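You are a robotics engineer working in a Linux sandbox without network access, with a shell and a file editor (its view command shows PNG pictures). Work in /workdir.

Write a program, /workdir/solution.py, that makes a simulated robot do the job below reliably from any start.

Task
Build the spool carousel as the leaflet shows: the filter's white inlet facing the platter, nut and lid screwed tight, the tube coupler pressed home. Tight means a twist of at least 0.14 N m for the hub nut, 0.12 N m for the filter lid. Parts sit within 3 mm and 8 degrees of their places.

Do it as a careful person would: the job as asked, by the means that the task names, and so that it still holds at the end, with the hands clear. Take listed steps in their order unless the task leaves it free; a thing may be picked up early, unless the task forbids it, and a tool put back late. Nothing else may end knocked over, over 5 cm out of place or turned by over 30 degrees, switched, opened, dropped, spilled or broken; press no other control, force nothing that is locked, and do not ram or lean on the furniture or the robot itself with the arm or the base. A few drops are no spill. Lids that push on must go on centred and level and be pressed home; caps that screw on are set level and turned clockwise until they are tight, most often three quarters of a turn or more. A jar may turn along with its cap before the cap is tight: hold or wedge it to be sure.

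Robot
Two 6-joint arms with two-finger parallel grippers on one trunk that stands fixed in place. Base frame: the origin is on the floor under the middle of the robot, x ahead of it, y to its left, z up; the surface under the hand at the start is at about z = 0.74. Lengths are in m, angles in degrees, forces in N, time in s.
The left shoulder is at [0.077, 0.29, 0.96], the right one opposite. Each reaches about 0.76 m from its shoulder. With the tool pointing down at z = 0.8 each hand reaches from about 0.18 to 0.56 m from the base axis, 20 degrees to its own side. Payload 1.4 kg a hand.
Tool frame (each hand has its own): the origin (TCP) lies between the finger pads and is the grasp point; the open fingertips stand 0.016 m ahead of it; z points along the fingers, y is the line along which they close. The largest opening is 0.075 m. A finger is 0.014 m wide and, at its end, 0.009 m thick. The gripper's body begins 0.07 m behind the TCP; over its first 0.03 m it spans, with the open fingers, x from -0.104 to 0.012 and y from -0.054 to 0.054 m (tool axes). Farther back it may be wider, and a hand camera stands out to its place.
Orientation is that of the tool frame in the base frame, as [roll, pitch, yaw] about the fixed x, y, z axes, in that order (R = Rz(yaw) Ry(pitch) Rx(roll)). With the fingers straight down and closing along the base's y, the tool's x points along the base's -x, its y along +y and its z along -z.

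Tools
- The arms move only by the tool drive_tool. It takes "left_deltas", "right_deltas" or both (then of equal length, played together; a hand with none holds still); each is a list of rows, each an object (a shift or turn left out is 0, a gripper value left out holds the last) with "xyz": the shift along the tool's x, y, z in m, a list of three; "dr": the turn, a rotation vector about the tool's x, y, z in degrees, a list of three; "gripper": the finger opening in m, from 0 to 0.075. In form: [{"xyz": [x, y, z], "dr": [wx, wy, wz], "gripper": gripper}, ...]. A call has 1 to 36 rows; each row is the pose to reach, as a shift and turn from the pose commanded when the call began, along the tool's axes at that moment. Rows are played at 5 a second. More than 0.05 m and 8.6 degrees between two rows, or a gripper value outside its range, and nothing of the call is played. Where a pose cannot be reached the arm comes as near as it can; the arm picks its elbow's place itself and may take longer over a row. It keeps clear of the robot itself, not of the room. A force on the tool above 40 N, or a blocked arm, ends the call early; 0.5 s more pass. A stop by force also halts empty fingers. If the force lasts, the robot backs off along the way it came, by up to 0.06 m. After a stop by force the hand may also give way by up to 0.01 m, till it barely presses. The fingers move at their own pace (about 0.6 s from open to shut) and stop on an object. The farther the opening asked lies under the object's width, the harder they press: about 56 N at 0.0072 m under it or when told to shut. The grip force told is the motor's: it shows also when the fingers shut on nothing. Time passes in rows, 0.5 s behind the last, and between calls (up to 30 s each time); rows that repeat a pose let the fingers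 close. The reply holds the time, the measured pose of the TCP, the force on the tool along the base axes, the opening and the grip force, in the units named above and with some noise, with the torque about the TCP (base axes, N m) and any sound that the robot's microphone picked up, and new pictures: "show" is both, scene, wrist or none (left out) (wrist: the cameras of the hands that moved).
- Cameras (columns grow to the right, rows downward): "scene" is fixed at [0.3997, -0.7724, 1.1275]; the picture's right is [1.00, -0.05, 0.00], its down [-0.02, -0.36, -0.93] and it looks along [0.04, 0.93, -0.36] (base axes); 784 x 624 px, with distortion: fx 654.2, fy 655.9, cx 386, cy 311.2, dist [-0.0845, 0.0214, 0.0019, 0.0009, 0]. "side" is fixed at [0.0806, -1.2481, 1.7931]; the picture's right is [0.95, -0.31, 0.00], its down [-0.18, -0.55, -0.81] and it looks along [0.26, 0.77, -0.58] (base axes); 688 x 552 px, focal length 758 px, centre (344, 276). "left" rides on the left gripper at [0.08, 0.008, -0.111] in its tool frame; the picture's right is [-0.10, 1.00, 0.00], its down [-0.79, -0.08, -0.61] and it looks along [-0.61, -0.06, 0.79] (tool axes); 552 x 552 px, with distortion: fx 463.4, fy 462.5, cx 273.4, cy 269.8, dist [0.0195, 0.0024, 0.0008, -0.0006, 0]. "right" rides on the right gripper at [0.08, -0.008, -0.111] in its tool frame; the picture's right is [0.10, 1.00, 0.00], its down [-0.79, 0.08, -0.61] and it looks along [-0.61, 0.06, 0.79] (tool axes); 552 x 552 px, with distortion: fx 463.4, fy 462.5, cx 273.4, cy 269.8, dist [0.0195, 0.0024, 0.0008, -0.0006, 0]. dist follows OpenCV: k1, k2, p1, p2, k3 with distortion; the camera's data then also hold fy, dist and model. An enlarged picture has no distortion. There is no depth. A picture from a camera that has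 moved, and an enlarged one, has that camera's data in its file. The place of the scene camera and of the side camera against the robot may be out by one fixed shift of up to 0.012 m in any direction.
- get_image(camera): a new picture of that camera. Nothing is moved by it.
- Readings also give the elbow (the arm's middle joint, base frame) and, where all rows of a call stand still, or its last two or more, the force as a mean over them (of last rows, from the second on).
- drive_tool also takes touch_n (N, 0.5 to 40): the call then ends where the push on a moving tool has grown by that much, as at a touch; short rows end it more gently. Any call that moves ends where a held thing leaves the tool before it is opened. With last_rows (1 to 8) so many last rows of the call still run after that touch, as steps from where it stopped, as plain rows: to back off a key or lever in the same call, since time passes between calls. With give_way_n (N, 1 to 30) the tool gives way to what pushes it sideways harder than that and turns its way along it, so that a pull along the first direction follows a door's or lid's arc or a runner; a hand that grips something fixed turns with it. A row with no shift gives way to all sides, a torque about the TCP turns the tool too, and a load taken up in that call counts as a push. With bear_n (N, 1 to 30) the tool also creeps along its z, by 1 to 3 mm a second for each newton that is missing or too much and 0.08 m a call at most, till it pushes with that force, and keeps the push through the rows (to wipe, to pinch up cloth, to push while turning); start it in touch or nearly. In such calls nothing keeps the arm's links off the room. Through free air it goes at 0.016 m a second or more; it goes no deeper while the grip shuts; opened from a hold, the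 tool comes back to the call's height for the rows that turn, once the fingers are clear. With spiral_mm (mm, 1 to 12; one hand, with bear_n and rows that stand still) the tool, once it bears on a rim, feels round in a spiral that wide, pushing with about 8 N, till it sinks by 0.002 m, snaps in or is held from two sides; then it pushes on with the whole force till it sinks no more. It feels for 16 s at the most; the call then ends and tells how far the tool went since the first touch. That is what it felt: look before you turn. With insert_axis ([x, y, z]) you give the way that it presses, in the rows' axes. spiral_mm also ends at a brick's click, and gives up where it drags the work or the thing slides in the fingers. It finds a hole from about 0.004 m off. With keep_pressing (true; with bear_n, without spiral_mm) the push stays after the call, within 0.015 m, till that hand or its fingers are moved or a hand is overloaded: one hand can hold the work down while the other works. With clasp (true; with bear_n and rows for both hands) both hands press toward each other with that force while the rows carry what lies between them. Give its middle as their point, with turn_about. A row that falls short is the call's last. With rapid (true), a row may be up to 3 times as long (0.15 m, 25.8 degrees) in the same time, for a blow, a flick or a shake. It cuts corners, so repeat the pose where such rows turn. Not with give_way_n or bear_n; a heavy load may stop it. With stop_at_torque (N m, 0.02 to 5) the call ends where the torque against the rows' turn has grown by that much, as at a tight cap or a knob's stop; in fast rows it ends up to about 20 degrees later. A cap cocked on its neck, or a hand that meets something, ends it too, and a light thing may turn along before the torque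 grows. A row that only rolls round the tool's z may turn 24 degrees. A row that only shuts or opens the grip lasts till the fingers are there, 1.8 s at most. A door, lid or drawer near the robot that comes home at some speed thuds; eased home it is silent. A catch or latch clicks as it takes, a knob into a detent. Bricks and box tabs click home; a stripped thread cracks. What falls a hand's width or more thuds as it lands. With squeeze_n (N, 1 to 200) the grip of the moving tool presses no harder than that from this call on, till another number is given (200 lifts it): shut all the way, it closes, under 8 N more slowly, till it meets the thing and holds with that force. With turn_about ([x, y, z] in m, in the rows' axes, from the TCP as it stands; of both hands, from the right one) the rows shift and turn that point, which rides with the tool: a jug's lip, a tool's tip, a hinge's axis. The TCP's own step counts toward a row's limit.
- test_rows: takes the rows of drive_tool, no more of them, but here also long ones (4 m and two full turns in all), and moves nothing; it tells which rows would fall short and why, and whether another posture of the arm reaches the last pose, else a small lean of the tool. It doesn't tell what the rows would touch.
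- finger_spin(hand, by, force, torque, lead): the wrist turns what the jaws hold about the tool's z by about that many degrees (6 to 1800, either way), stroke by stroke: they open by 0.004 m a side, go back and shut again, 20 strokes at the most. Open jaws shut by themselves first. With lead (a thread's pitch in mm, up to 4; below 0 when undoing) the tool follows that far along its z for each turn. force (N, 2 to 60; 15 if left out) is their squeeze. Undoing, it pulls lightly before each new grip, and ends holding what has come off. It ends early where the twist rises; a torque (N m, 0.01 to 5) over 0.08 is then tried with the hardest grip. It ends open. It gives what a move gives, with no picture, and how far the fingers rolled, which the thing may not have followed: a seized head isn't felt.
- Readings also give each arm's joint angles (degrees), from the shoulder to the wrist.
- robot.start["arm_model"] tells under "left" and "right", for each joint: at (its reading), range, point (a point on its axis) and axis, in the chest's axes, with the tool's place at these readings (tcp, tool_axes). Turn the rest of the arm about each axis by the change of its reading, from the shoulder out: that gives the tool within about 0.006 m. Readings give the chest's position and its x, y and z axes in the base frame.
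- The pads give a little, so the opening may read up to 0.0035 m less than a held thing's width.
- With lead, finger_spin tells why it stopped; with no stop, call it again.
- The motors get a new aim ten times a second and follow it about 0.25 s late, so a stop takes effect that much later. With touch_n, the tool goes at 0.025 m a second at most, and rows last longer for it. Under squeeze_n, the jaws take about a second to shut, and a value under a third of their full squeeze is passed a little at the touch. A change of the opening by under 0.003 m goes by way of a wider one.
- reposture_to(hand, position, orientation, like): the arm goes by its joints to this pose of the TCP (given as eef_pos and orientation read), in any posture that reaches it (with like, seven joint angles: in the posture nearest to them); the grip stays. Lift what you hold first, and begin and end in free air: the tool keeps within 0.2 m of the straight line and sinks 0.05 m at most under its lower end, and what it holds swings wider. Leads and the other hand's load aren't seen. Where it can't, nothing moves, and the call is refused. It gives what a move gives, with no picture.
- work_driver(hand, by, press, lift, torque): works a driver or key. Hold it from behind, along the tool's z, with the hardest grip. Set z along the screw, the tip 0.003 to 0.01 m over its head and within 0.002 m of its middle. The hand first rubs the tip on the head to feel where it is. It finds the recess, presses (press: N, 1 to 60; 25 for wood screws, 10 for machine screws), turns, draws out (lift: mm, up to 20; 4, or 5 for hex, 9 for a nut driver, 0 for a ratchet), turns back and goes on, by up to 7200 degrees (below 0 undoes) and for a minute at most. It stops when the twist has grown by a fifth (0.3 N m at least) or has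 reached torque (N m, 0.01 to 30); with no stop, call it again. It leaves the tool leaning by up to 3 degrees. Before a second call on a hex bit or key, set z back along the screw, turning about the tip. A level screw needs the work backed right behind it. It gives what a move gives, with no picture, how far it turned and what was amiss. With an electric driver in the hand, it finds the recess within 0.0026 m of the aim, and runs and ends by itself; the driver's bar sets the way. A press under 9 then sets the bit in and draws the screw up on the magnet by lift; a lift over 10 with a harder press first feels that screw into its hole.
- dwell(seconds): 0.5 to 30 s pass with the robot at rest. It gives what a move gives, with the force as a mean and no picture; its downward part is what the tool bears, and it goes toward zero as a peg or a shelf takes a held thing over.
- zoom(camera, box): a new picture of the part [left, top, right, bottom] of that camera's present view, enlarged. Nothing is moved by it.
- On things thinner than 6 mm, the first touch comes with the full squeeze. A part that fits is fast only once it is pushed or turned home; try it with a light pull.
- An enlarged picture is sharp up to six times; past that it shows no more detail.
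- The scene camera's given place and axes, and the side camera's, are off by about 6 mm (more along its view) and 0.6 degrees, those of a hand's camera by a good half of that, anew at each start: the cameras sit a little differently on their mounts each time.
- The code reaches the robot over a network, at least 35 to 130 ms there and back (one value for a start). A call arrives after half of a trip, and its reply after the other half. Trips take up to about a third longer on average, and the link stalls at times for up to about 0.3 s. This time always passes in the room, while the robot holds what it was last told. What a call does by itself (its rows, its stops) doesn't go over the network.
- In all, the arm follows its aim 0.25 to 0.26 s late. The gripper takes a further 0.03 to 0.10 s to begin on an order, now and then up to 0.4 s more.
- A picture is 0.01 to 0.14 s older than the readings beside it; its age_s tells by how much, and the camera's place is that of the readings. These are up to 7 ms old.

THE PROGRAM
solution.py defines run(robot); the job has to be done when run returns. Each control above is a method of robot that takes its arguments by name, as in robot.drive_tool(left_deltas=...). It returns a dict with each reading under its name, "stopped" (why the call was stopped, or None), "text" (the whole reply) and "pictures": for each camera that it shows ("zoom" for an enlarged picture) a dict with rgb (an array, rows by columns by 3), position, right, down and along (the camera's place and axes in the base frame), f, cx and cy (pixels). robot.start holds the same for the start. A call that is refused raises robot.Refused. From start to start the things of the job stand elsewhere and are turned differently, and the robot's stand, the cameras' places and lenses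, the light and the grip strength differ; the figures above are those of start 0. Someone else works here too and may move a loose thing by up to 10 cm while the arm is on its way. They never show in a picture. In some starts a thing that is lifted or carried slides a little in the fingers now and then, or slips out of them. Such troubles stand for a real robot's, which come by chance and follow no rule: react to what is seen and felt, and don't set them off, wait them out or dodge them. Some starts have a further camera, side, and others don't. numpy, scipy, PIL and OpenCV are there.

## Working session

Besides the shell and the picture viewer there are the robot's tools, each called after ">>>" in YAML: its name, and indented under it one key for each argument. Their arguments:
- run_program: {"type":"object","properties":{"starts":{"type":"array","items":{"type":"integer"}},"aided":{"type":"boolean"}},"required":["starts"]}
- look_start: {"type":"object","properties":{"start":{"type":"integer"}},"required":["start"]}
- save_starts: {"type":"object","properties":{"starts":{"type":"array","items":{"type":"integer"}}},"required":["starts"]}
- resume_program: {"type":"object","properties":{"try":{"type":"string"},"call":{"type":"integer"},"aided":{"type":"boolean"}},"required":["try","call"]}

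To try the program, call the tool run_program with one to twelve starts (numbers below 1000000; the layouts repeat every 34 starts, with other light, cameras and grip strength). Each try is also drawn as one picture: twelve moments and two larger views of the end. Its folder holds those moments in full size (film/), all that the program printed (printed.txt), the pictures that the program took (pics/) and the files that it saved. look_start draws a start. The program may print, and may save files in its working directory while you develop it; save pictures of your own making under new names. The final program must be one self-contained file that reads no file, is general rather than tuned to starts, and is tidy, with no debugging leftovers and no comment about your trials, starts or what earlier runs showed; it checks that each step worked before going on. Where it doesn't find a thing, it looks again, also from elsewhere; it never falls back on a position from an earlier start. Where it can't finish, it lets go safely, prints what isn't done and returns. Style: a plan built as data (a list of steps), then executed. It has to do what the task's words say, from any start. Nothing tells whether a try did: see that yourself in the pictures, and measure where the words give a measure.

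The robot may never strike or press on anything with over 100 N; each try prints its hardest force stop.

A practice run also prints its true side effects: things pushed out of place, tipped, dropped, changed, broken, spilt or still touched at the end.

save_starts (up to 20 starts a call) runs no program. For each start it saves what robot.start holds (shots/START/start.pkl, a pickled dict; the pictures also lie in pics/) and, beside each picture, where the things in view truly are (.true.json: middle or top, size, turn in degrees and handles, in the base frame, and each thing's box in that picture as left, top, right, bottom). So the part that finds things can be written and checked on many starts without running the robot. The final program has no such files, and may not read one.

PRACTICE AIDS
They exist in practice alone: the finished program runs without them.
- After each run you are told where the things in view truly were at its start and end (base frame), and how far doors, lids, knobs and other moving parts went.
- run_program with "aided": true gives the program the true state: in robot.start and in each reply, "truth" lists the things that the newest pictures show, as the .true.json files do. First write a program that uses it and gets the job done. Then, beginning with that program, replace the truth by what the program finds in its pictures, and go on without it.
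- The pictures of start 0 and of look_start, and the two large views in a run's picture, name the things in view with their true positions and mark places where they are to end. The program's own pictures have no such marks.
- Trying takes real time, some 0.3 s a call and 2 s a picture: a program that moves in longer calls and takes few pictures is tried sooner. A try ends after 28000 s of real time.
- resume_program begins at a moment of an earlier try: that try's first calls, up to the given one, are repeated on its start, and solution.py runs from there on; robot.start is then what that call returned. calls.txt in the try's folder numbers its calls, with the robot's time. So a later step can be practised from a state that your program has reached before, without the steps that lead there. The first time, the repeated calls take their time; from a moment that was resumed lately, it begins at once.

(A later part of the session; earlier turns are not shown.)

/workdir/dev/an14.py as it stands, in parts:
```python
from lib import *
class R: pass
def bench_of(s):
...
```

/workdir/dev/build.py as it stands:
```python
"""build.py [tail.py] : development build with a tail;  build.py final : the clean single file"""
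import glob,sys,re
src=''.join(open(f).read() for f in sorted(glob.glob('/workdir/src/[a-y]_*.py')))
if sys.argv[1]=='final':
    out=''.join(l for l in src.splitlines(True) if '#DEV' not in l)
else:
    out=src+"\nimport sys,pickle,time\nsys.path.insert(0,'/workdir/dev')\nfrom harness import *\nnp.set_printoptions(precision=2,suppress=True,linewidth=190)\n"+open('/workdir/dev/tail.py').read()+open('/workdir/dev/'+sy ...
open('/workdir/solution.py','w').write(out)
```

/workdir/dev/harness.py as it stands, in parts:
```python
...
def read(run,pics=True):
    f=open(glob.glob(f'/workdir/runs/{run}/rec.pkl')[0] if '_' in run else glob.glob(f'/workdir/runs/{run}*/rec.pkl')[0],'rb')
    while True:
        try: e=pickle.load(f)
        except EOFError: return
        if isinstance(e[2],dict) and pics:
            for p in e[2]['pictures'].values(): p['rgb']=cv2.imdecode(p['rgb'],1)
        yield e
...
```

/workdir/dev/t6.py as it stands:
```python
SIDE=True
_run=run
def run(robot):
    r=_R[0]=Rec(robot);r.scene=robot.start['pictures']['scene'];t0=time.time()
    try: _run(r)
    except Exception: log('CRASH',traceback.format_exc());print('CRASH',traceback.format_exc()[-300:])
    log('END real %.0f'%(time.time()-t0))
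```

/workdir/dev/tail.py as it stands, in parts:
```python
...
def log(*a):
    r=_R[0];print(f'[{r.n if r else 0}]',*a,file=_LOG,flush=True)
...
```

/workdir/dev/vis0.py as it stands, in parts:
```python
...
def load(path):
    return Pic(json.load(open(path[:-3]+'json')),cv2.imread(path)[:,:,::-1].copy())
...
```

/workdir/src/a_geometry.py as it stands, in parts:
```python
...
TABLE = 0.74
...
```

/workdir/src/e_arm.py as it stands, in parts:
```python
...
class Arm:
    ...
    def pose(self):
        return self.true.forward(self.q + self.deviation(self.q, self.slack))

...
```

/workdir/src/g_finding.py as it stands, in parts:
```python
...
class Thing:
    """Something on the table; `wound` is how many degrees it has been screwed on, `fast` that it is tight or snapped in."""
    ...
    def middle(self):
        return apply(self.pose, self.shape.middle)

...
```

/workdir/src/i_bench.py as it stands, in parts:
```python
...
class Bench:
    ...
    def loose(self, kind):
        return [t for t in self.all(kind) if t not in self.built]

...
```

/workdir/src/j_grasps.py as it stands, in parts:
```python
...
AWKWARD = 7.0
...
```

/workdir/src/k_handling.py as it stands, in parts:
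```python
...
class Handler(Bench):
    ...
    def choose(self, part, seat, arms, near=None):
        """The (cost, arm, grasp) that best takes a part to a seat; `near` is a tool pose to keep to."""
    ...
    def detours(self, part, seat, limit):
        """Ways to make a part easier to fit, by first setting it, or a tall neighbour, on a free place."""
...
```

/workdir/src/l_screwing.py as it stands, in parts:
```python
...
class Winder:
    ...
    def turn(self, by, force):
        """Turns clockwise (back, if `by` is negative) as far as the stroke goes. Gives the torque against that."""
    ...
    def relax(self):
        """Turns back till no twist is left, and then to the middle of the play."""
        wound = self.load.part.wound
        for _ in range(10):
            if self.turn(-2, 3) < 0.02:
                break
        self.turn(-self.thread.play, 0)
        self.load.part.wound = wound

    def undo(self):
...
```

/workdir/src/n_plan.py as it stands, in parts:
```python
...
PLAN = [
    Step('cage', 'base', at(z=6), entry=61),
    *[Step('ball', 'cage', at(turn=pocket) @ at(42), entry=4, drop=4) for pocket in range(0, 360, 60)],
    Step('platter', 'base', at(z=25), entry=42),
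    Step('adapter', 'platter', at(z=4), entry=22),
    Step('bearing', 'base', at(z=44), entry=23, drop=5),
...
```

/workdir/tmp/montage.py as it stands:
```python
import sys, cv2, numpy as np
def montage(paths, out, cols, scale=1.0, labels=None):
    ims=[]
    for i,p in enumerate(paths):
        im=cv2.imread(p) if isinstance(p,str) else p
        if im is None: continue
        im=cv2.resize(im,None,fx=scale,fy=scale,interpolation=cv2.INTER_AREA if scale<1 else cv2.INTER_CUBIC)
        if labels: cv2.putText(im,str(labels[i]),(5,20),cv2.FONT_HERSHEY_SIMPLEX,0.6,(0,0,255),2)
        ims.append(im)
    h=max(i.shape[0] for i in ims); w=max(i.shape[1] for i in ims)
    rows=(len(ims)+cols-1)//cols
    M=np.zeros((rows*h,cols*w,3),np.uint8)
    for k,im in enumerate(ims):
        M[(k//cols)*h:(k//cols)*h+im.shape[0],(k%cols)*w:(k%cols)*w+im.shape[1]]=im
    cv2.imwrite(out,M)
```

```bash
cd /workdir && export OMP_NUM_THREADS=1 && python3 - <<'E'
def sub(path,old,new,count=1):
    s=open(path).read();assert s.count(old)>=1,(path,old);open(path,'w').write(s.replace(old,new,count))
sub('src/l_screwing.py','''        """Turns back till no twist is left, and then to the middle of the play."""
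        wound = self.load.part.wound
        for _ in range(10):
            if self.turn(-2, 3) < 0.02:
                break
        self.turn(-self.thread.play, 0)
        self.load.part.wound = wound
''','''        """Eases off. Where there is play, turns back till no twist is left, and then to the middle of it."""
        for _ in range(8 if self.thread.play else 0):
            if self.turn(-3, 3) < 0.02:
                break
        self.turn(-self.thread.play, 0)
''')
E
cat > dev/an17.py <<'E'
from an14 import *
import an14,lib
lib.log=lambda *a:None
for s in map(int,sys.argv[1:]) if sys.argv[1:] else range(34):
    b,L=bench_of(s);out=[];b.area=ConvexHull([t.middle[:2] for t in b.things if t.kind!='leaflet'])
    if L is None: b.things.append(Thing('leaflet',pose(p=[.7,0,TABLE])))
    for step in PLAN[:15]:
        if not b.loose(step.kind): continue
        seat=b.seat(step)
        for k in range(4):
            t0=time.time();best=min([(*b.choose(p,seat,b.arms),p,seat) for p in b.loose(step.kind)],key=lambda x:x[0]);c0=best[0]
            if c0>AWKWARD: best=min([best]+b.detours(best[3],seat,c0),key=lambda x:x[0])
            c,arm,g,p,place=best
            if c0>AWKWARD or k: out.append(f'{step.kind} {c0:.1f}'+(f'->{p.kind} {arm.name[0]} {place.pose[:2,3]} {c:.1f} {time.time()-t0:.0f}s' if place is not seat else ''))
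            p.pose=place.pose
            if place is seat: break
        b.built.append(p)
    if out: print(s,' | '.join(out),flush=True)
E
cd dev && (timeout 550 python3 an17.py 1 2 4 8 > ../tmp/a1.txt 2>&1 &  timeout 550 python3 an17.py 14 15 16 21 29 > ../tmp/a2.txt 2>&1; wait); cat ../tmp/a1.txt ../tmp/a2.txt
```

```text
Traceback (most recent call last):
  File "/workdir/dev/an17.py", line 5, in <module>
    b,L=bench_of(s);out=[];b.area=ConvexHull([t.middle[:2] for t in b.things if t.kind!='leaflet'])
        ~~~~~~~~^^^
  File "/workdir/dev/an14.py", line 5, in bench_of
    b=Fitter(r,PLAN);th=json.load(open(f'/workdir/shots/{s}/pics/000_scene.true.json'))['things']
  File "/workdir/src/m_fitting.py", line 33, in __init__
    self.mishaps = Trouble, robot.Refused, ValueError
                            ^^^^^^^^^^^^^
AttributeError: 'R' object has no attribute 'Refused'
Traceback (most recent call last):
  File "/workdir/dev/an17.py", line 5, in <module>
    b,L=bench_of(s);out=[];b.area=ConvexHull([t.middle[:2] for t in b.things if t.kind!='leaflet'])
        ~~~~~~~~^^^
  File "/workdir/dev/an14.py", line 5, in bench_of
    b=Fitter(r,PLAN);th=json.load(open(f'/workdir/shots/{s}/pics/000_scene.true.json'))['things']
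  File "/workdir/src/m_fitting.py", line 33, in __init__
    self.mishaps = Trouble, robot.Refused, ValueError
                            ^^^^^^^^^^^^^
AttributeError: 'R' object has no attribute 'Refused'
```

```bash
cd /workdir/dev && export OMP_NUM_THREADS=1 && sed -i 's/^class R: pass/class R: Refused=KeyError/' an14.py && sed -i 's/^lib.log=lambda \*a:None/lib.log=lambda *a:None;lib.sound=lambda a:""/' an17.py && (timeout 550 python3 an17.py 1 2 4 8 > ../tmp/a1.txt 2>&1 &  timeout 550 python3 an17.py 14 15 16 21 29 > ../tmp/a2.txt 2>&1; wait); cat ../tmp/a1.txt ../tmp/a2.txt
```

```text
1 ball inf->post l [0.34 0.3 ] 6.5 4s | ball 3.2
2 ball inf->post l [ 0.4 -0.1] 6.9 4s | ball 3.4
4 ball inf->ball r [0.3 0. ] 5.2 3s | ball 2.8
8 ball inf->post l [0.38 0.36] 8.9 3s | ball 5.6 | nut 7.1->nut r [ 0.28 -0.06] 3.0 2s | nut 0.4
14 ball inf->post l [ 0.32 -0.14] 6.9 3s | ball 3.5
15 ball inf->post l [0.38 0.3 ] 7.9 3s | ball 4.3
16 housing inf->housing r [ 0.28 -0.1 ] 2.1 13s | housing 0.1
21 bearing 7.5->bearing l [0.4  0.16] 6.0 3s | bearing 3.4 | washer 7.6
29 housing 7.5->housing r [ 0.38 -0.04] 2.9 8s | housing 0.1
```

```bash
cd /workdir && python3 dev/build.py t6.py
```

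```text
(no output)
```

>>> run_program:
  starts: [0,1,2,3,4,5,6,7]

```text
start 0: the program ran to its end; ended at 1479 s after 784 calls; force stops 0; side effects: none; picture: runs/023_start0/film.png
truly, at the start (base frame, m): carousel base middle [0.362, 0.027, 0.773], turned -102.0 degrees; ball cage middle [0.361, 0.257, 0.749], turned 53.0 degrees; steel ball middle [0.437, -0.074, 0.749], turned 51.0 degrees; steel ball middle [0.62, 0.096, 0.749], turned 14.0 degrees; steel ball middle [0.427, -0.2, 0.749], turned 163.0 degrees; steel ball middle [0.508, -0.128, 0.749], turned 3.0 degrees; steel ball middle [0.46, -0.238, 0.749], turned 173.0 degrees; steel ball middle [0.452, -0.148, 0.749], turned 20.0 degrees; spool platter middle [0.613, 0.307, 0.753], turned 22.0 degrees; ball bearing middle [0.566, 0.155, 0.759], turned -90.0 degrees; hub adapter middle [0.357, -0.157, 0.751], turned -115.0 degrees; brass washer middle [0.566, 0.1, 0.757], turned -90.0 degrees; filter post middle [0.566, 0.04, 0.786], turned -90.0 degrees; filter housing middle [0.262, -0.157, 0.759], turned -51.0 degrees; felt wiper middle [0.607, -0.2, 0.749], turned -146.0 degrees; hub nut middle [0.344, -0.291, 0.746], turned -155.0 degrees
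truly, at the end (base frame, m): carousel base middle [0.362, 0.027, 0.773], turned -102.0 degrees; ball cage middle [0.37, 0.06, 0.755], turned 14.0 degrees; steel ball middle [0.411, 0.07, 0.755], turned 79.0 degrees; steel ball middle [0.399, 0.03, 0.755], turned -1.0 degrees; steel ball middle [0.329, 0.05, 0.755], turned -83.0 degrees; steel ball middle [0.359, 0.019, 0.755], turned -31.0 degrees; steel ball middle [0.339, 0.09, 0.755], turned -107.0 degrees; steel ball middle [0.381, 0.101, 0.755], turned 50.0 degrees; spool platter middle [0.37, 0.06, 0.778], turned -22.0 degrees; ball bearing middle [0.37, 0.06, 0.787], turned 0.0 degrees; hub adapter middle [0.37, 0.06, 0.78], turned -93.0 degrees; brass washer middle [0.369, 0.06, 0.792], turned -178.0 degrees; filter post middle [0.344, -0.057, 0.786], turned -102.0 degrees; filter housing middle [0.345, -0.054, 0.831], turned -101.0 degrees; felt wiper middle [0.345, -0.057, 0.839], turned 43.0 degrees; hub nut middle [0.37, 0.06, 0.8], turned -60.0 degrees
The carousel is built.

start 1: the program ran to its end; ended at 510 s after 223 calls; force stops 0; side effects: none; picture: runs/023_start1/film.png
truly, at the start (base frame, m): carousel base middle [0.365, 0.031, 0.773], turned -90.0 degrees; ball cage middle [0.318, 0.277, 0.749], turned -93.0 degrees; steel ball middle [0.44, 0.388, 0.749], turned 142.0 degrees; steel ball middle [0.306, 0.181, 0.749], turned 73.0 degrees; steel ball middle [0.469, -0.22, 0.749], turned -113.0 degrees; steel ball middle [0.578, -0.182, 0.749], turned -98.0 degrees; steel ball middle [0.606, 0.067, 0.749], turned 75.0 degrees; steel ball middle [0.608, 0.018, 0.749], turned 165.0 degrees; spool platter middle [0.678, 0.262, 0.753], turned -11.0 degrees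; ball bearing middle [0.556, 0.2, 0.759], turned -90.0 degrees; hub adapter middle [0.381, -0.235, 0.751], turned -44.0 degrees; brass washer middle [0.557, 0.145, 0.757], turned -90.0 degrees; filter post middle [0.557, 0.085, 0.786], turned -90.0 degrees; filter housing middle [0.368, -0.313, 0.759], turned -59.0 degrees; felt wiper middle [0.255, 0.03, 0.749], turned 117.0 degrees; hub nut middle [0.243, -0.192, 0.746], turned 163.0 degrees
truly, at the end (base frame, m): carousel base middle [0.365, 0.031, 0.773], turned -90.0 degrees; ball cage middle [0.365, 0.065, 0.755], turned -100.0 degrees; steel ball middle [0.405, 0.078, 0.755], turned 114.0 degrees; steel ball middle [0.306, 0.181, 0.749], turned 73.0 degrees; steel ball middle [0.372, 0.105, 0.755], turned 21.0 degrees; steel ball middle [0.333, 0.093, 0.755], turned -3.0 degrees; steel ball middle [0.357, 0.025, 0.755], turned 37.0 degrees; steel ball middle [0.325, 0.051, 0.755], turned 43.0 degrees; spool platter middle [0.678, 0.262, 0.753], turned -11.0 degrees; ball bearing middle [0.557, 0.2, 0.759], turned -90.0 degrees; hub adapter middle [0.381, -0.235, 0.751], turned -44.0 degrees; brass washer middle [0.557, 0.145, 0.757], turned -90.0 degrees; filter post middle [0.374, 0.306, 0.78], turned -88.0 degrees; filter housing middle [0.368, -0.313, 0.759], turned -59.0 degrees; felt wiper middle [0.255, 0.03, 0.749], turned 117.0 degrees; hub nut middle [0.243, -0.192, 0.746], turned 163.0 degrees
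Stopped: the ball is out of reach.
Not fitted: ball, platter, adapter, bearing, washer, nut, post, housing, felt, lid, coupler.

start 2: the program ran to its end; ended at 989 s after 542 calls; force stops 0; side effects: none; picture: runs/023_start2/film.png
truly, at the start (base frame, m): carousel base middle [0.377, 0.077, 0.773], turned 82.0 degrees; ball cage middle [0.372, 0.34, 0.749], turned -39.0 degrees; steel ball middle [0.614, -0.151, 0.749], turned -17.0 degrees; steel ball middle [0.622, -0.04, 0.749], turned -178.0 degrees; steel ball middle [0.61, 0.027, 0.749], turned -131.0 degrees; steel ball middle [0.446, -0.107, 0.749], turned -146.0 degrees; steel ball middle [0.337, -0.197, 0.749], turned 171.0 degrees; steel ball middle [0.492, 0.268, 0.749], turned -156.0 degrees; spool platter middle [0.627, 0.353, 0.753], turned -115.0 degrees; ball bearing middle [0.561, 0.141, 0.759], turned -92.0 degrees; hub adapter middle [0.315, -0.092, 0.751], turned -83.0 degrees; brass washer middle [0.559, 0.086, 0.757], turned -92.0 degrees; filter post middle [0.558, 0.026, 0.786], turned -92.0 degrees; filter housing middle [0.543, -0.166, 0.759], turned 65.0 degrees; felt wiper middle [0.621, -0.097, 0.749], turned -173.0 degrees; hub nut middle [0.264, -0.161, 0.746], turned -149.0 degrees
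truly, at the end (base frame, m): carousel base middle [0.377, 0.077, 0.773], turned 82.0 degrees; ball cage middle [0.372, 0.044, 0.755], turned -88.0 degrees; steel ball middle [0.335, 0.063, 0.755], turned 77.0 degrees; steel ball middle [0.336, 0.021, 0.755], turned -53.0 degrees; steel ball middle [0.374, 0.001, 0.755], turned -154.0 degrees; steel ball middle [0.407, 0.066, 0.755], turned -103.0 degrees; steel ball middle [0.41, 0.024, 0.755], turned -177.0 degrees; spool platter middle [0.373, 0.043, 0.778], turned -158.0 degrees; ball bearing middle [0.372, 0.043, 0.787], turned 11.0 degrees; hub adapter middle [0.372, 0.043, 0.78], turned -56.0 degrees; brass washer middle [0.372, 0.044, 0.792], turned 44.0 degrees; filter post middle [0.388, 0.162, 0.786], turned -98.0 degrees; filter housing middle [0.388, 0.158, 0.831], turned 83.0 degrees; felt wiper middle [0.621, -0.097, 0.749], turned -173.0 degrees; hub nut middle [0.372, 0.043, 0.8], turned -109.0 degrees; filter lid middle [0.512, -0.251, 0.747], turned 52.0 degrees
Stopped: the felt is out of reach.
Not fitted: felt, lid, coupler.

start 3: the program ran to its end; ended at 1211 s after 640 calls; force stops 0; side effects: none; picture: runs/023_start3/film.png
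truly, at the start (base frame, m): carousel base middle [0.368, 0.1, 0.773], turned -87.0 degrees; ball cage middle [0.292, 0.416, 0.749], turned -137.0 degrees; steel ball middle [0.528, 0.087, 0.755], turned -41.0 degrees; steel ball middle [0.55, -0.024, 0.749], turned 157.0 degrees; steel ball middle [0.444, -0.17, 0.749], turned 165.0 degrees; steel ball middle [0.419, -0.04, 0.749], turned -122.0 degrees; steel ball middle [0.259, -0.107, 0.749], turned -74.0 degrees; steel ball middle [0.482, 0.075, 0.755], turned -147.0 degrees; spool platter middle [0.47, 0.466, 0.753], turned -9.0 degrees; ball bearing middle [0.55, 0.264, 0.759], turned -90.0 degrees; hub adapter middle [0.425, -0.108, 0.751], turned 90.0 degrees; brass washer middle [0.55, 0.209, 0.757], turned -90.0 degrees; filter post middle [0.55, 0.149, 0.786], turned -90.0 degrees; filter housing middle [0.319, -0.157, 0.759], turned 33.0 degrees; felt wiper middle [0.355, -0.094, 0.749], turned -8.0 degrees; hub nut middle [0.577, -0.109, 0.746], turned 1.0 degrees
truly, at the end (base frame, m): carousel base middle [0.367, 0.1, 0.773], turned -87.0 degrees; ball cage middle [0.365, 0.133, 0.755], turned 91.0 degrees; steel ball middle [0.329, 0.155, 0.755], turned -68.0 degrees; steel ball middle [0.329, 0.112, 0.755], turned 70.0 degrees; steel ball middle [0.366, 0.176, 0.755], turned -143.0 degrees; steel ball middle [0.402, 0.112, 0.755], turned -145.0 degrees; steel ball middle [0.365, 0.091, 0.755], turned -93.0 degrees; steel ball middle [0.402, 0.154, 0.755], turned -173.0 degrees; spool platter middle [0.365, 0.133, 0.778], turned 156.0 degrees; ball bearing middle [0.366, 0.133, 0.787], turned 71.0 degrees; hub adapter middle [0.365, 0.133, 0.78], turned 39.0 degrees; brass washer middle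 [0.365, 0.133, 0.792], turned 21.0 degrees; filter post middle [0.372, 0.014, 0.786], turned -177.0 degrees; filter housing middle [0.372, 0.018, 0.831], turned -85.0 degrees; felt wiper middle [0.372, 0.014, 0.839], turned 8.0 degrees; hub nut middle [0.366, 0.133, 0.8], turned 85.0 degrees
The carousel is built.

start 4: the program ran to its end; ended at 1167 s after 631 calls; force stops 0; side effects: none; picture: runs/023_start4/film.png
truly, at the start (base frame, m): carousel base middle [0.38, 0.143, 0.773], turned -98.0 degrees; ball cage middle [0.329, 0.423, 0.749], turned 175.0 degrees; steel ball middle [0.63, 0.426, 0.749], turned -87.0 degrees; steel ball middle [0.553, 0.076, 0.755], turned -102.0 degrees; steel ball middle [0.568, -0.024, 0.749], turned -14.0 degrees; steel ball middle [0.639, -0.125, 0.749], turned -85.0 degrees; steel ball middle [0.298, 0.309, 0.749], turned 121.0 degrees; steel ball middle [0.422, -0.226, 0.749], turned 47.0 degrees; spool platter middle [0.487, 0.426, 0.753], turned -86.0 degrees; ball bearing middle [0.567, 0.28, 0.759], turned -82.0 degrees; hub adapter middle [0.318, -0.066, 0.751], turned -93.0 degrees; brass washer middle [0.575, 0.226, 0.757], turned -82.0 degrees; filter post middle [0.584, 0.167, 0.786], turned -82.0 degrees; filter housing middle [0.447, -0.04, 0.759], turned 42.0 degrees; felt wiper middle [0.312, -0.218, 0.749], turned 38.0 degrees; hub nut middle [0.476, -0.108, 0.746], turned 46.0 degrees
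truly, at the end (base frame, m): carousel base middle [0.379, 0.143, 0.773], turned -98.0 degrees; ball cage middle [0.384, 0.177, 0.755], turned 103.0 degrees; steel ball middle [0.375, 0.218, 0.755], turned -35.0 degrees; steel ball middle [0.414, 0.207, 0.755], turned -53.0 degrees; steel ball middle [0.343, 0.188, 0.755], turned 3.0 degrees; steel ball middle [0.393, 0.137, 0.755], turned -155.0 degrees; steel ball middle [0.424, 0.165, 0.755], turned 96.0 degrees; spool platter middle [0.384, 0.177, 0.778], turned -79.0 degrees; ball bearing middle [0.384, 0.177, 0.787], turned 164.0 degrees; hub adapter middle [0.383, 0.177, 0.78], turned -107.0 degrees; brass washer middle [0.384, 0.177, 0.792], turned 172.0 degrees; filter post middle [0.368, 0.058, 0.786], turned 81.0 degrees; filter housing middle [0.369, 0.062, 0.831], turned -100.0 degrees; hub nut middle [0.384, 0.177, 0.8], turned 117.0 degrees; filter lid middle [0.368, 0.058, 0.851], turned 169.0 degrees; tube coupler middle [0.368, 0.057, 0.875], turned 48.0 degrees
The carousel is built.

start 5: the program ran to its end; ended at 1092 s after 615 calls; force stops 0; side effects: none; picture: runs/023_start5/film.png
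truly, at the start (base frame, m): carousel base middle [0.362, 0.113, 0.773], turned 102.0 degrees; ball cage middle [0.354, 0.417, 0.749], turned -83.0 degrees; steel ball middle [0.353, 0.28, 0.749], turned 17.0 degrees; steel ball middle [0.629, 0.352, 0.749], turned -136.0 degrees; steel ball middle [0.541, -0.044, 0.749], turned -83.0 degrees; steel ball middle [0.469, 0.275, 0.749], turned -25.0 degrees; steel ball middle [0.388, -0.113, 0.749], turned -81.0 degrees; steel ball middle [0.519, -0.102, 0.749], turned 36.0 degrees; spool platter middle [0.5, 0.414, 0.753], turned -86.0 degrees; ball bearing middle [0.566, 0.255, 0.759], turned -90.0 degrees; hub adapter middle [0.302, -0.229, 0.751], turned 111.0 degrees; brass washer middle [0.566, 0.2, 0.757], turned -90.0 degrees; filter post middle [0.566, 0.14, 0.786], turned -90.0 degrees; filter housing middle [0.363, -0.055, 0.759], turned -163.0 degrees; felt wiper middle [0.309, -0.036, 0.749], turned 132.0 degrees; hub nut middle [0.541, -0.167, 0.746], turned -64.0 degrees
truly, at the end (base frame, m): carousel base middle [0.362, 0.113, 0.773], turned 102.0 degrees; ball cage middle [0.369, 0.08, 0.755], turned -148.0 degrees; steel ball middle [0.405, 0.101, 0.755], turned 24.0 degrees; steel ball middle [0.333, 0.057, 0.755], turned 124.0 degrees; steel ball middle [0.37, 0.038, 0.755], turned -149.0 degrees; steel ball middle [0.406, 0.061, 0.755], turned -66.0 degrees; steel ball middle [0.368, 0.121, 0.755], turned 12.0 degrees; steel ball middle [0.332, 0.099, 0.755], turned 136.0 degrees; spool platter middle [0.369, 0.079, 0.778], turned -139.0 degrees; ball bearing middle [0.369, 0.08, 0.787], turned 140.0 degrees; hub adapter middle [0.369, 0.08, 0.78], turned 28.0 degrees; brass washer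 middle [0.369, 0.08, 0.792], turned 149.0 degrees; filter post middle [0.344, 0.197, 0.786], turned 102.0 degrees; filter housing middle [0.345, 0.193, 0.831], turned 101.0 degrees; felt wiper middle [0.344, 0.197, 0.839], turned 160.0 degrees; hub nut middle [0.369, 0.079, 0.8], turned 18.0 degrees
The carousel is built.

start 6: the program ran to its end; ended at 1151 s after 616 calls; force stops 0; side effects: none; picture: runs/023_start6/film.png
truly, at the start (base frame, m): carousel base middle [0.302, 0.104, 0.773], turned -87.0 degrees; ball cage middle [0.278, 0.32, 0.749], turned 50.0 degrees; steel ball middle [0.586, 0.136, 0.749], turned -106.0 degrees; steel ball middle [0.511, -0.093, 0.749], turned -176.0 degrees; steel ball middle [0.551, 0.325, 0.749], turned -159.0 degrees; steel ball middle [0.565, -0.046, 0.749], turned 6.0 degrees; steel ball middle [0.386, -0.045, 0.749], turned 131.0 degrees; steel ball middle [0.238, -0.101, 0.749], turned 143.0 degrees; spool platter middle [0.442, 0.347, 0.753], turned -95.0 degrees; ball bearing middle [0.505, 0.201, 0.759], turned -92.0 degrees; hub adapter middle [0.581, -0.129, 0.751], turned -37.0 degrees; brass washer middle [0.503, 0.146, 0.757], turned -92.0 degrees; filter post middle [0.501, 0.086, 0.786], turned -92.0 degrees; filter housing middle [0.405, -0.102, 0.759], turned -64.0 degrees; felt wiper middle [0.327, -0.054, 0.749], turned 91.0 degrees; hub nut middle [0.417, -0.189, 0.746], turned -135.0 degrees
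truly, at the end (base frame, m): carousel base middle [0.302, 0.104, 0.773], turned -87.0 degrees; ball cage middle [0.3, 0.137, 0.755], turned 13.0 degrees; steel ball middle [0.259, 0.128, 0.755], turned 158.0 degrees; steel ball middle [0.289, 0.097, 0.755], turned 148.0 degrees; steel ball middle [0.312, 0.178, 0.755], turned -145.0 degrees; steel ball middle [0.33, 0.107, 0.755], turned -37.0 degrees; steel ball middle [0.272, 0.169, 0.755], turned -68.0 degrees; steel ball middle [0.342, 0.147, 0.755], turned -171.0 degrees; spool platter middle [0.301, 0.138, 0.778], turned -144.0 degrees; ball bearing middle [0.301, 0.138, 0.787], turned -166.0 degrees; hub adapter middle [0.301, 0.138, 0.78], turned -31.0 degrees; brass washer middle [0.301, 0.137, 0.792], turned -169.0 degrees; filter post middle [0.306, 0.018, 0.786], turned 92.0 degrees; filter housing middle [0.306, 0.022, 0.831], turned -88.0 degrees; felt wiper middle [0.306, 0.018, 0.839], turned 42.0 degrees; hub nut middle [0.301, 0.138, 0.8], turned -53.0 degrees
The carousel is built.

start 7: the program ran to its end; ended at 1041 s after 549 calls; force stops 0; side effects: none; picture: runs/023_start7/film.png
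truly, at the start (base frame, m): carousel base middle [0.311, 0.026, 0.773], turned -83.0 degrees; ball cage middle [0.297, 0.376, 0.749], turned -113.0 degrees; steel ball middle [0.586, 0.131, 0.749], turned -24.0 degrees; steel ball middle [0.574, -0.046, 0.749], turned -71.0 degrees; steel ball middle [0.571, 0.071, 0.749], turned 22.0 degrees; steel ball middle [0.357, -0.225, 0.749], turned -150.0 degrees; steel ball middle [0.433, -0.231, 0.749], turned 146.0 degrees; steel ball middle [0.424, -0.019, 0.749], turned -170.0 degrees; spool platter middle [0.486, 0.322, 0.753], turned 48.0 degrees; ball bearing middle [0.516, 0.155, 0.759], turned -90.0 degrees; hub adapter middle [0.244, -0.136, 0.751], turned -87.0 degrees; brass washer middle [0.516, 0.1, 0.757], turned -90.0 degrees; filter post middle [0.516, 0.04, 0.786], turned -90.0 degrees; filter housing middle [0.433, -0.285, 0.759], turned 140.0 degrees; felt wiper middle [0.356, 0.26, 0.75], turned 179.0 degrees; hub nut middle [0.333, -0.143, 0.746], turned 178.0 degrees
truly, at the end (base frame, m): carousel base middle [0.311, 0.026, 0.773], turned -83.0 degrees; ball cage middle [0.306, 0.06, 0.755], turned -172.0 degrees; steel ball middle [0.264, 0.055, 0.755], turned -135.0 degrees; steel ball middle [0.281, 0.094, 0.755], turned -17.0 degrees; steel ball middle [0.29, 0.022, 0.755], turned -137.0 degrees; steel ball middle [0.348, 0.066, 0.755], turned -135.0 degrees; steel ball middle [0.322, 0.099, 0.755], turned -157.0 degrees; steel ball middle [0.333, 0.027, 0.755], turned 180.0 degrees; spool platter middle [0.306, 0.06, 0.778], turned 1.0 degrees; ball bearing middle [0.306, 0.06, 0.787], turned -113.0 degrees; hub adapter middle [0.307, 0.059, 0.78], turned -98.0 degrees; brass washer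 middle [0.306, 0.06, 0.792], turned 169.0 degrees; filter post middle [0.322, -0.059, 0.786], turned -173.0 degrees; filter housing middle [0.321, -0.055, 0.831], turned -83.0 degrees; felt wiper middle [0.257, 0.356, 0.75], turned 89.0 degrees; hub nut middle [0.306, 0.06, 0.8], turned -110.0 degrees
Stopped: the base was not where it had been.
Not fitted: felt, lid, coupler.
```

```bash
cd /workdir && cat > dev/sum.sh <<'E'
#!/bin/bash
# sum.sh RUN : troubles, misses and detours of each try
for d in runs/$1_start*; do echo "== $d $(tail -1 $d/log.txt | cut -c1-40)"; awk '/STEP/{s=$3} /TROUBLE|MISS|VIA|CRASH|base found|Error| slid /{if($0!~/ slid /||0)print "  "s": "substr($0,1,130)}' $d/log.txt | head -${2:-14}; done
E
chmod +x dev/sum.sh; dev/sum.sh 023
```

```text
== runs/023_start0 [784] END real 2167
  platter: [206] TROUBLE the platter was not where it had been seen
  bearing: [264] TROUBLE the left arm was stopped: stopped in row 10 (left hand): the held thing left the tool; the commanded pose is now the
  bearing: [278] TROUBLE the fingers did not get hold of the bearing
  bearing: [291] TROUBLE the fingers did not get hold of the bearing
  bearing: [302] TROUBLE the bearing was not where it had been seen
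  bearing: [312] TROUBLE there is no room to put the bearing down
  bearing: [330] TROUBLE there is no room to put the bearing down
  bearing: [348] TROUBLE there is no room to put the bearing down
  post: [583] TROUBLE the post was not where it had been seen
  coupler: [744] coupler right 4.22 at 620 -50 766 yaw 37 pitch 35 VIA [ 0.38 -0.16]
== runs/023_start1 [223] END real 794
  cage: [48] TROUBLE the cage does not sit in the fingers as it should
  ball: [170] post left 6.17 at 557 77 821 yaw -5 pitch 20 VIA [0.38 0.3 ]
  ball: [208] TROUBLE the ball is out of reach
  ball: [210] TROUBLE the ball is out of reach
  ball: [212] TROUBLE the ball is out of reach
  ball: [214] TROUBLE the ball is out of reach
  ball: [216] TROUBLE the ball is out of reach
  ball: [218] TROUBLE the ball is out of reach
  ball: [220] TROUBLE the ball is out of reach
  ball: [222] TROUBLE the ball is out of reach
== runs/023_start2 [542] END real 1495
  ball: [173] post left 6.61 at 557 23 821 yaw -9 pitch 25 VIA [0.38 0.28]
  washer: [301]   MISS
  felt: [527] TROUBLE the felt is out of reach
  felt: [529] TROUBLE the felt is out of reach
  felt: [531] TROUBLE the felt is out of reach
  felt: [533] TROUBLE the felt is out of reach
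  felt: [535] TROUBLE the felt is out of reach
  felt: [537] TROUBLE the felt is out of reach
  felt: [539] TROUBLE the felt is out of reach
  felt: [541] TROUBLE the felt is out of reach
== runs/023_start3 [640] END real 1975
  adapter: [216] TROUBLE the adapter was not where it had been seen
== runs/023_start4 [631] END real 1833
  housing: [476] TROUBLE the housing was not where it had been seen
== runs/023_start5 [615] END real 1721
  washer: [265]   MISS
  washer: [272]   MISS
== runs/023_start6 [616] END real 1813
  adapter: [213] TROUBLE the adapter was not where it had been seen
== runs/023_start7 [549] END real 1585
  cage: [48] TROUBLE the cage does not sit in the fingers as it should
  felt: [511]   base found 0.79 (-0.6 1.3 0.2 | -0.7 0.2 -0.1)
  felt: [511] TROUBLE the base was not where it had been
  felt: [516]   base found 0.79 (-0.1 1.6 1.4 | -0.6 0.9 0.0)
  felt: [516] TROUBLE the base was not where it had been
  felt: [521]   base found 0.80 (0.0 -0.4 -0.2 | -1.2 -0.9 0.1)
  felt: [521] TROUBLE the base was not where it had been
  felt: [526]   base found 0.81 (-0.0 -0.8 0.3 | -0.5 0.2 -0.0)
  felt: [526] TROUBLE the base was not where it had been
  felt: [531]   base found 0.83 (-0.3 0.8 1.1 | -0.6 0.8 -0.1)
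  felt: [531] TROUBLE the base was not where it had been
  felt: [536]   base found 0.82 (0.5 -0.9 0.5 | -0.5 0.2 0.0)
  felt: [536] TROUBLE the base was not where it had been
  felt: [541]   base found 0.80 (-0.2 -0.0 0.6 | -0.5 0.2 -0.0)
```

View /workdir/runs/023_start4/film.png

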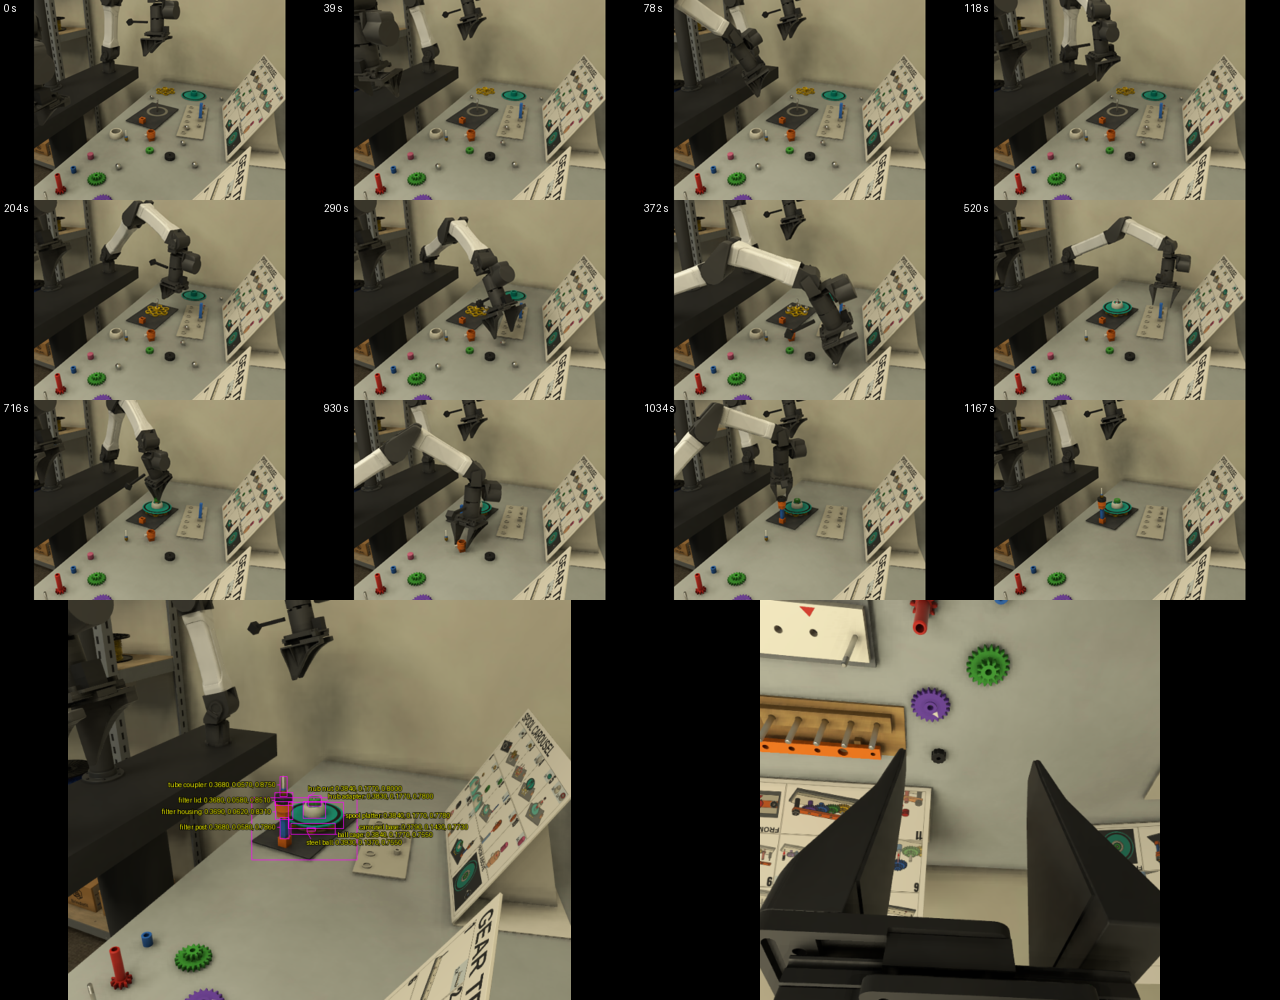

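```bash
cd /workdir && for s in 0 2 3 4 5 6 7; do echo "== $s"; awk '/STEP/{s=$3} (s=="nut"||s=="lid")&&/range|bear/{printf "%s ", $0; if($0~/range/)print ""} (s=="nut"||s=="lid")&&/turn/{n=split($0,a,"["); m=a[n]; gsub(/\]/,"",m); split(m,b," "); L[s]=L[s]" "$3":"b[3]} END{for(k in L){n=split(L[k],c," "); o=k; for(i=n-11;i<=n;i++)o=o" "c[i]; print o}}' runs/023_start$s/log.txt | cut -c1-200; done
```

```text
== 0
[422]   bear 6 [-0.94  0.25  5.05] [423]   bear 3 [-0.15  0.48  5.78] [423]   range (np.int64(65), np.int64(-165)) [ 52.45  58.14  54.02  63.95  86.6  -50.  ] 
[680]   bear 6 [-0.34 -0.73  2.63] [681]   bear 3 [ 0.33 -0.21  2.96] [681]   range (np.int64(65), np.int64(-165)) [ 45.45  33.89  87.18  58.58  89.78 -46.65] 
nut 2178:0.35 2181:0.32 2184:0.25 2187:0.22 2190:0.22 2193:0.18 2196:0.22 2199:0.29 2202:0.32 2205:0.35 2208:0.39 2208:0.33
lid 737:0.23 740:0.25 743:0.28 746:0.25 749:0.35 752:0.3 755:0.23 752:0.08 749:0.03 746:0.03 743:-0.07 737:-0.08
== 2
[330]   bear 6 [0.01 0.2  5.93] [331]   bear 3 [0.27 0.17 6.46] [331]   range (np.int64(70), np.int64(-160)) [ 49.49  54.26  61.05  61.69  85.2  -40.46] 
nut 2136:0.06 2144:0.09 2152:0.17 2155:0.2 2158:0.22 2161:0.24 2164:0.28 2167:0.28 2170:0.29 2173:0.4 2176:0.44 2176:0.36
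== 3
[299]   bear 6 [-0.86  1.07  5.06] [300]   bear 3 [0.14 0.44 5.91] [300]   range (np.int64(25), np.int64(-120)) [ 55.38  65.4   38.5   63.72  78.64 -45.91] 
[552]   bear 6 [-0.33 -0.58  2.01] [553]   bear 3 [ 0.2  -0.32  2.74] [553]   range (np.int64(70), np.int64(-165)) [ 48.69  44.15  68.55  61.74  85.96 -44.15] 
nut 2136:0.09 2144:0.09 2152:0.17 2155:0.25 2158:0.25 2161:0.24 2164:0.32 2167:0.26 2170:0.35 2173:0.45 2176:0.51 2176:0.39
lid 734:0.25 737:0.25 740:0.29 743:0.3 746:0.32 749:0.36 746:0.17 743:0.08 740:0.06 737:0.05 734:-0.09 728:-0.06
== 4
[301]   bear 6 [1.35 0.04 6.09] [302]   bear 3 [1.72 0.15 6.17] [302]   range (np.int64(60), np.int64(-145)) [ 26.22  18.4  121.81  23.42 110.27  43.91] 
[536]   bear 6 [ 0.06 -0.74  2.35] [537]   bear 3 [0.35 0.4  3.17] [537]   range (np.int64(65), np.int64(-155)) [ 49.48  45.26  65.55  57.91  79.59 -43.63] 
nut 2166:0.27 2169:0.24 2172:0.3 2175:0.22 2178:0.15 2181:0.2 2184:0.3 2187:0.27 2190:0.32 2193:0.37 2196:0.39 2196:0.43
lid 735:0.18 738:0.21 741:0.27 744:0.28 747:0.28 750:0.37 753:0.45 750:0.19 747:0.13 744:0.07 741:-0.01 735:-0.05
== 5
[301]   bear 6 [-0.09  0.12  6.25] [302]   bear 3 [0.15 0.46 6.82] [302]   range (np.int64(70), np.int64(-155)) [ 51.31  59.06  50.8   64.24  82.77 -41.44] 
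[527]   bear 6 [ 1.8  -0.42  3.85] [528]   bear 3 [ 0.74 -0.27  4.35] [528]   range (np.int64(80), np.int64(-160)) [ 13.91  25.07 101.68  59.68  87.75  33.59] 
nut 2150:0.17 2153:0.23 2156:0.23 2159:0.26 2162:0.31 2165:0.26 2168:0.32 2171:0.27 2174:0.31 2177:0.35 2180:0.48 2180:0.45
lid 738:0.26 741:0.29 744:0.25 747:0.32 750:0.3 753:0.23 756:0.34 753:0.14 750:0.1 747:0.07 744:-0.03 738:-0.05
== 6
[296]   bear 6 [-0.69  1.06  5.19] [297]   bear 3 [-0.58  1.29  6.03] [297]   range (np.int64(70), np.int64(-150)) [ 61.28  60.61  48.66  64.66  82.17 -38.11] 
[520]   bear 6 [0.42 0.21 2.57] [521]   bear 3 [ 0.48 -0.04  3.08] [521]   range (np.int64(75), np.int64(-155)) [ 55.02  40.69  75.66  65.14  88.72 -34.79] 
nut 2134:0.08 2142:0.1 2150:0.2 2153:0.23 2156:0.27 2159:0.24 2162:0.25 2165:0.36 2168:0.31 2171:0.4 2174:0.41 2174:0.36
lid 750:0.3 753:0.23 756:0.17 759:0.29 762:0.36 765:0.48 762:0.3 759:0.13 756:0.07 753:0.03 750:-0.01 744:-0.09
== 7
[305]   bear 6 [-0.54  0.63  6.3 ] [306]   bear 3 [-0.29  0.4   6.65] [306]   range (np.int64(75), np.int64(-160)) [ 60.08  52.88  64.31  63.77  92.17 -38.42] 
nut 2152:0.24 2155:0.18 2158:0.2 2161:0.25 2164:0.25 2167:0.25 2170:0.29 2173:0.26 2176:0.32 2179:0.36 2182:0.47 2182:0.34
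```

```bash
cd /workdir && awk '/STEP bearing/,/STEP washer/' runs/023_start0/log.txt | cut -c1-150 | head -75; cat dev/mm.py
```

```text
[253] STEP bearing t 515.6
[253] bearing left 4.45 at 563 157 776 yaw 89 pitch -5 
[256]   measure bearing 0.96 0.98 137 (-0.0 0.4 -0.5 | 0.0 -0.0 1.5)
[256]   grasp 4.46 at 564 157 775 yaw 90 pitch -5
[259]   measure bearing 0.96 0.98 136 (-0.4 0.2 -0.5 | 0.1 0.0 2.1)
[259]   grasp 4.57 at 564 157 775 yaw -268 pitch -5
[260]   down [-0.44 -0.35  0.75] q3 48
[261]   shut 21.1 20.9 [ 1.69 -0.7   3.39]
[262]   put 0.68 at 367 62 851 yaw -42 pitch -5
[264] TROUBLE the left arm was stopped: stopped in row 10 (left hand): the held thing left the tool; the commanded pose is now the measured one
[270] found bearing 0.64 [551.13 126.   756.  ] 
[270] bearing left 5.18 at 550 129 776 yaw -69 pitch 15 
[272]   measure bearing 0.43 0.88 138 (-3.9 4.7 -0.0 | 0.2 -0.1 -0.2)
[272]   grasp 4.89 at 547 133 776 yaw -80 pitch 10
[275]   measure bearing 0.36 0.86 139 (0.8 1.5 -0.1 | 0.0 0.0 0.0)
[275]   grasp 4.97 at 548 134 776 yaw -80 pitch 10
[276]   down [1.14 0.12 0.53] q3 41
[277]   shut 0.0 42.3 [ 3.23 -1.11  5.31]
[278] TROUBLE the fingers did not get hold of the bearing
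[280] bearing left 5.15 at 548 133 776 yaw -110 pitch 5 
[282]   measure bearing 0.49 0.88 140 (4.9 -3.5 -0.1 | 0.1 -0.1 -0.2)
[282]   grasp 6.54 at 553 129 775 yaw -110 pitch 5
[285]   measure bearing 0.43 0.88 139 (-1.0 0.9 -0.0 | 0.0 -0.1 -0.3)
[285]   grasp 6.01 at 552 130 775 yaw -110 pitch 5
[289]   down [ 7.92 -4.15  8.13] q3 36
[290]   shut 1.0 0.0 [ 8.85 -5.32  7.22]
[291] TROUBLE the fingers did not get hold of the bearing
[293] bearing left 5.98 at 553 133 776 yaw 80 pitch -20 
[296]   measure bearing 0.38 0.93 141 (-3.7 -8.0 -0.0 | -0.0 -0.0 -0.2)
[296]   grasp 5.01 at 546 123 776 yaw -30 pitch 15
[299]   measure bearing 0.19 0.14 136 (0.1 -2.3 -0.0 | 0.0 -0.0 0.0)
[302] found bearing 0.59 [548.57 123.95 746.  ] 
[302] TROUBLE the bearing was not where it had been seen
[304] bearing left 5.35 at 546 125 766 yaw -30 pitch 15 
[306]   measure bearing 0.86 0.98 138 (0.1 -0.1 -0.2 | -0.0 0.1 1.5)
[306]   grasp 5.55 at 546 125 766 yaw -30 pitch 15
[309]   measure bearing 0.81 0.98 137 (0.1 -1.0 -0.0 | -0.2 -0.3 -2.6)
[309]   grasp 5.25 at 546 125 766 yaw -33 pitch 15
[310]   down [-0.36 -0.26 -2.12] q3 56
[311]   shut 20.8 21.2 [-1.02 -0.3  -1.92]
[312] TROUBLE there is no room to put the bearing down
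[313]   put 0.12 at 318 -117 780 yaw -60 pitch 15
[315]   held 0.76 117 (1.5 -0.1 -0.3 | 0.3 0.7 -0.1)
[319] bearing left 4.08 at 318 -117 760 yaw -70 pitch 5 
[321]   measure bearing 0.82 0.98 139 (0.2 -0.0 -0.2 | 0.1 -0.1 -1.2)
[321]   grasp 4.10 at 318 -118 759 yaw -68 pitch 5
[324]   measure bearing 0.89 0.98 138 (-0.3 0.6 -0.2 | 0.0 -0.2 -0.4)
[324]   grasp 4.07 at 317 -117 759 yaw -69 pitch 5
[328]   down [-1.21 -0.99 -2.75] q3 43
[329]   shut 21.0 22.0 [-0.99 -0.98 -2.31]
[330] TROUBLE there is no room to put the bearing down
[331]   put 0.13 at 320 -120 779 yaw -20 pitch 5
[333]   held 0.82 123 (0.7 -0.0 -0.5 | -0.0 -0.6 -0.0)
[337] bearing left 4.12 at 320 -120 759 yaw 10 pitch -0 
[339]   measure bearing 0.93 0.98 140 (0.0 0.1 -0.3 | 0.1 0.2 -0.3)
[339]   grasp 4.17 at 320 -120 759 yaw 14 pitch -0
[342]   measure bearing 0.93 0.98 139 (-0.1 0.2 -0.2 | 0.0 0.0 0.2)
[342]   grasp 4.18 at 320 -120 759 yaw 15 pitch -0
[346]   down [-0.43  0.96 -2.62] q3 47
[347]   shut 21.1 21.1 [-0.47  0.93 -2.09]
[348] TROUBLE there is no room to put the bearing down
[349]   put 0.26 at 320 -120 779 yaw 10 pitch 0
[351]   held 0.89 123 (0.6 -0.2 -0.6 | 0.3 -0.6 0.1)
[355] bearing right 4.16 at 320 -123 760 yaw 30 pitch 5 
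[358]   measure bearing 0.89 0.98 139 (0.1 0.2 -0.1 | 0.0 0.0 0.2)
[358]   grasp 4.17 at 320 -122 760 yaw 31 pitch 5
[361]   measure bearing 0.86 0.98 139 (-0.2 -0.1 -0.0 | 0.1 0.1 -1.9)
[361]   grasp 4.16 at 320 -122 759 yaw 29 pitch 5
[365]   down [1.98 0.6  1.17] q3 117
[366]   shut 20.9 21.3 [2.45 0.47 1.36]
[367]   put 1.51 at 368 63 850 yaw 48 pitch 6
[369]   held 0.85 127 (0.1 0.2 -0.5 | -0.1 -0.3 -0.0)
[369]   base 0.87 53 (-0.3 0.1 -0.7 | -0.1 0.1 0.1) z -0.8
[369]   close 0.82 79 (-0.0 0.0 -0.0 | 0.1 -0.1 -0.0)
[373]   settled [ 1.33 -0.   27.37]
"""mm.py run:call[:pat] ... -> montage"""
import sys,glob,cv2;sys.path.insert(0,'/workdir/tmp')
from montage import montage
F=[]
for a in sys.argv[1:]:
    r,c,*p=a.split(':');r=r.replace('s','_start')
    for n in c.split(','): F+=sorted(glob.glob(f'/workdir/runs/{r}/dbg/{int(n):04d}*{p[0] if p else ""}*'))
I=[cv2.resize(cv2.imread(f),(552,552)) for f in F];n=len(I);c=2 if n<=4 else 3 if n<=9 else 4 if n<=16 else 6
montage(I,'/workdir/tmp/m.png',c,min(1,1400/552/c));print(n)
```

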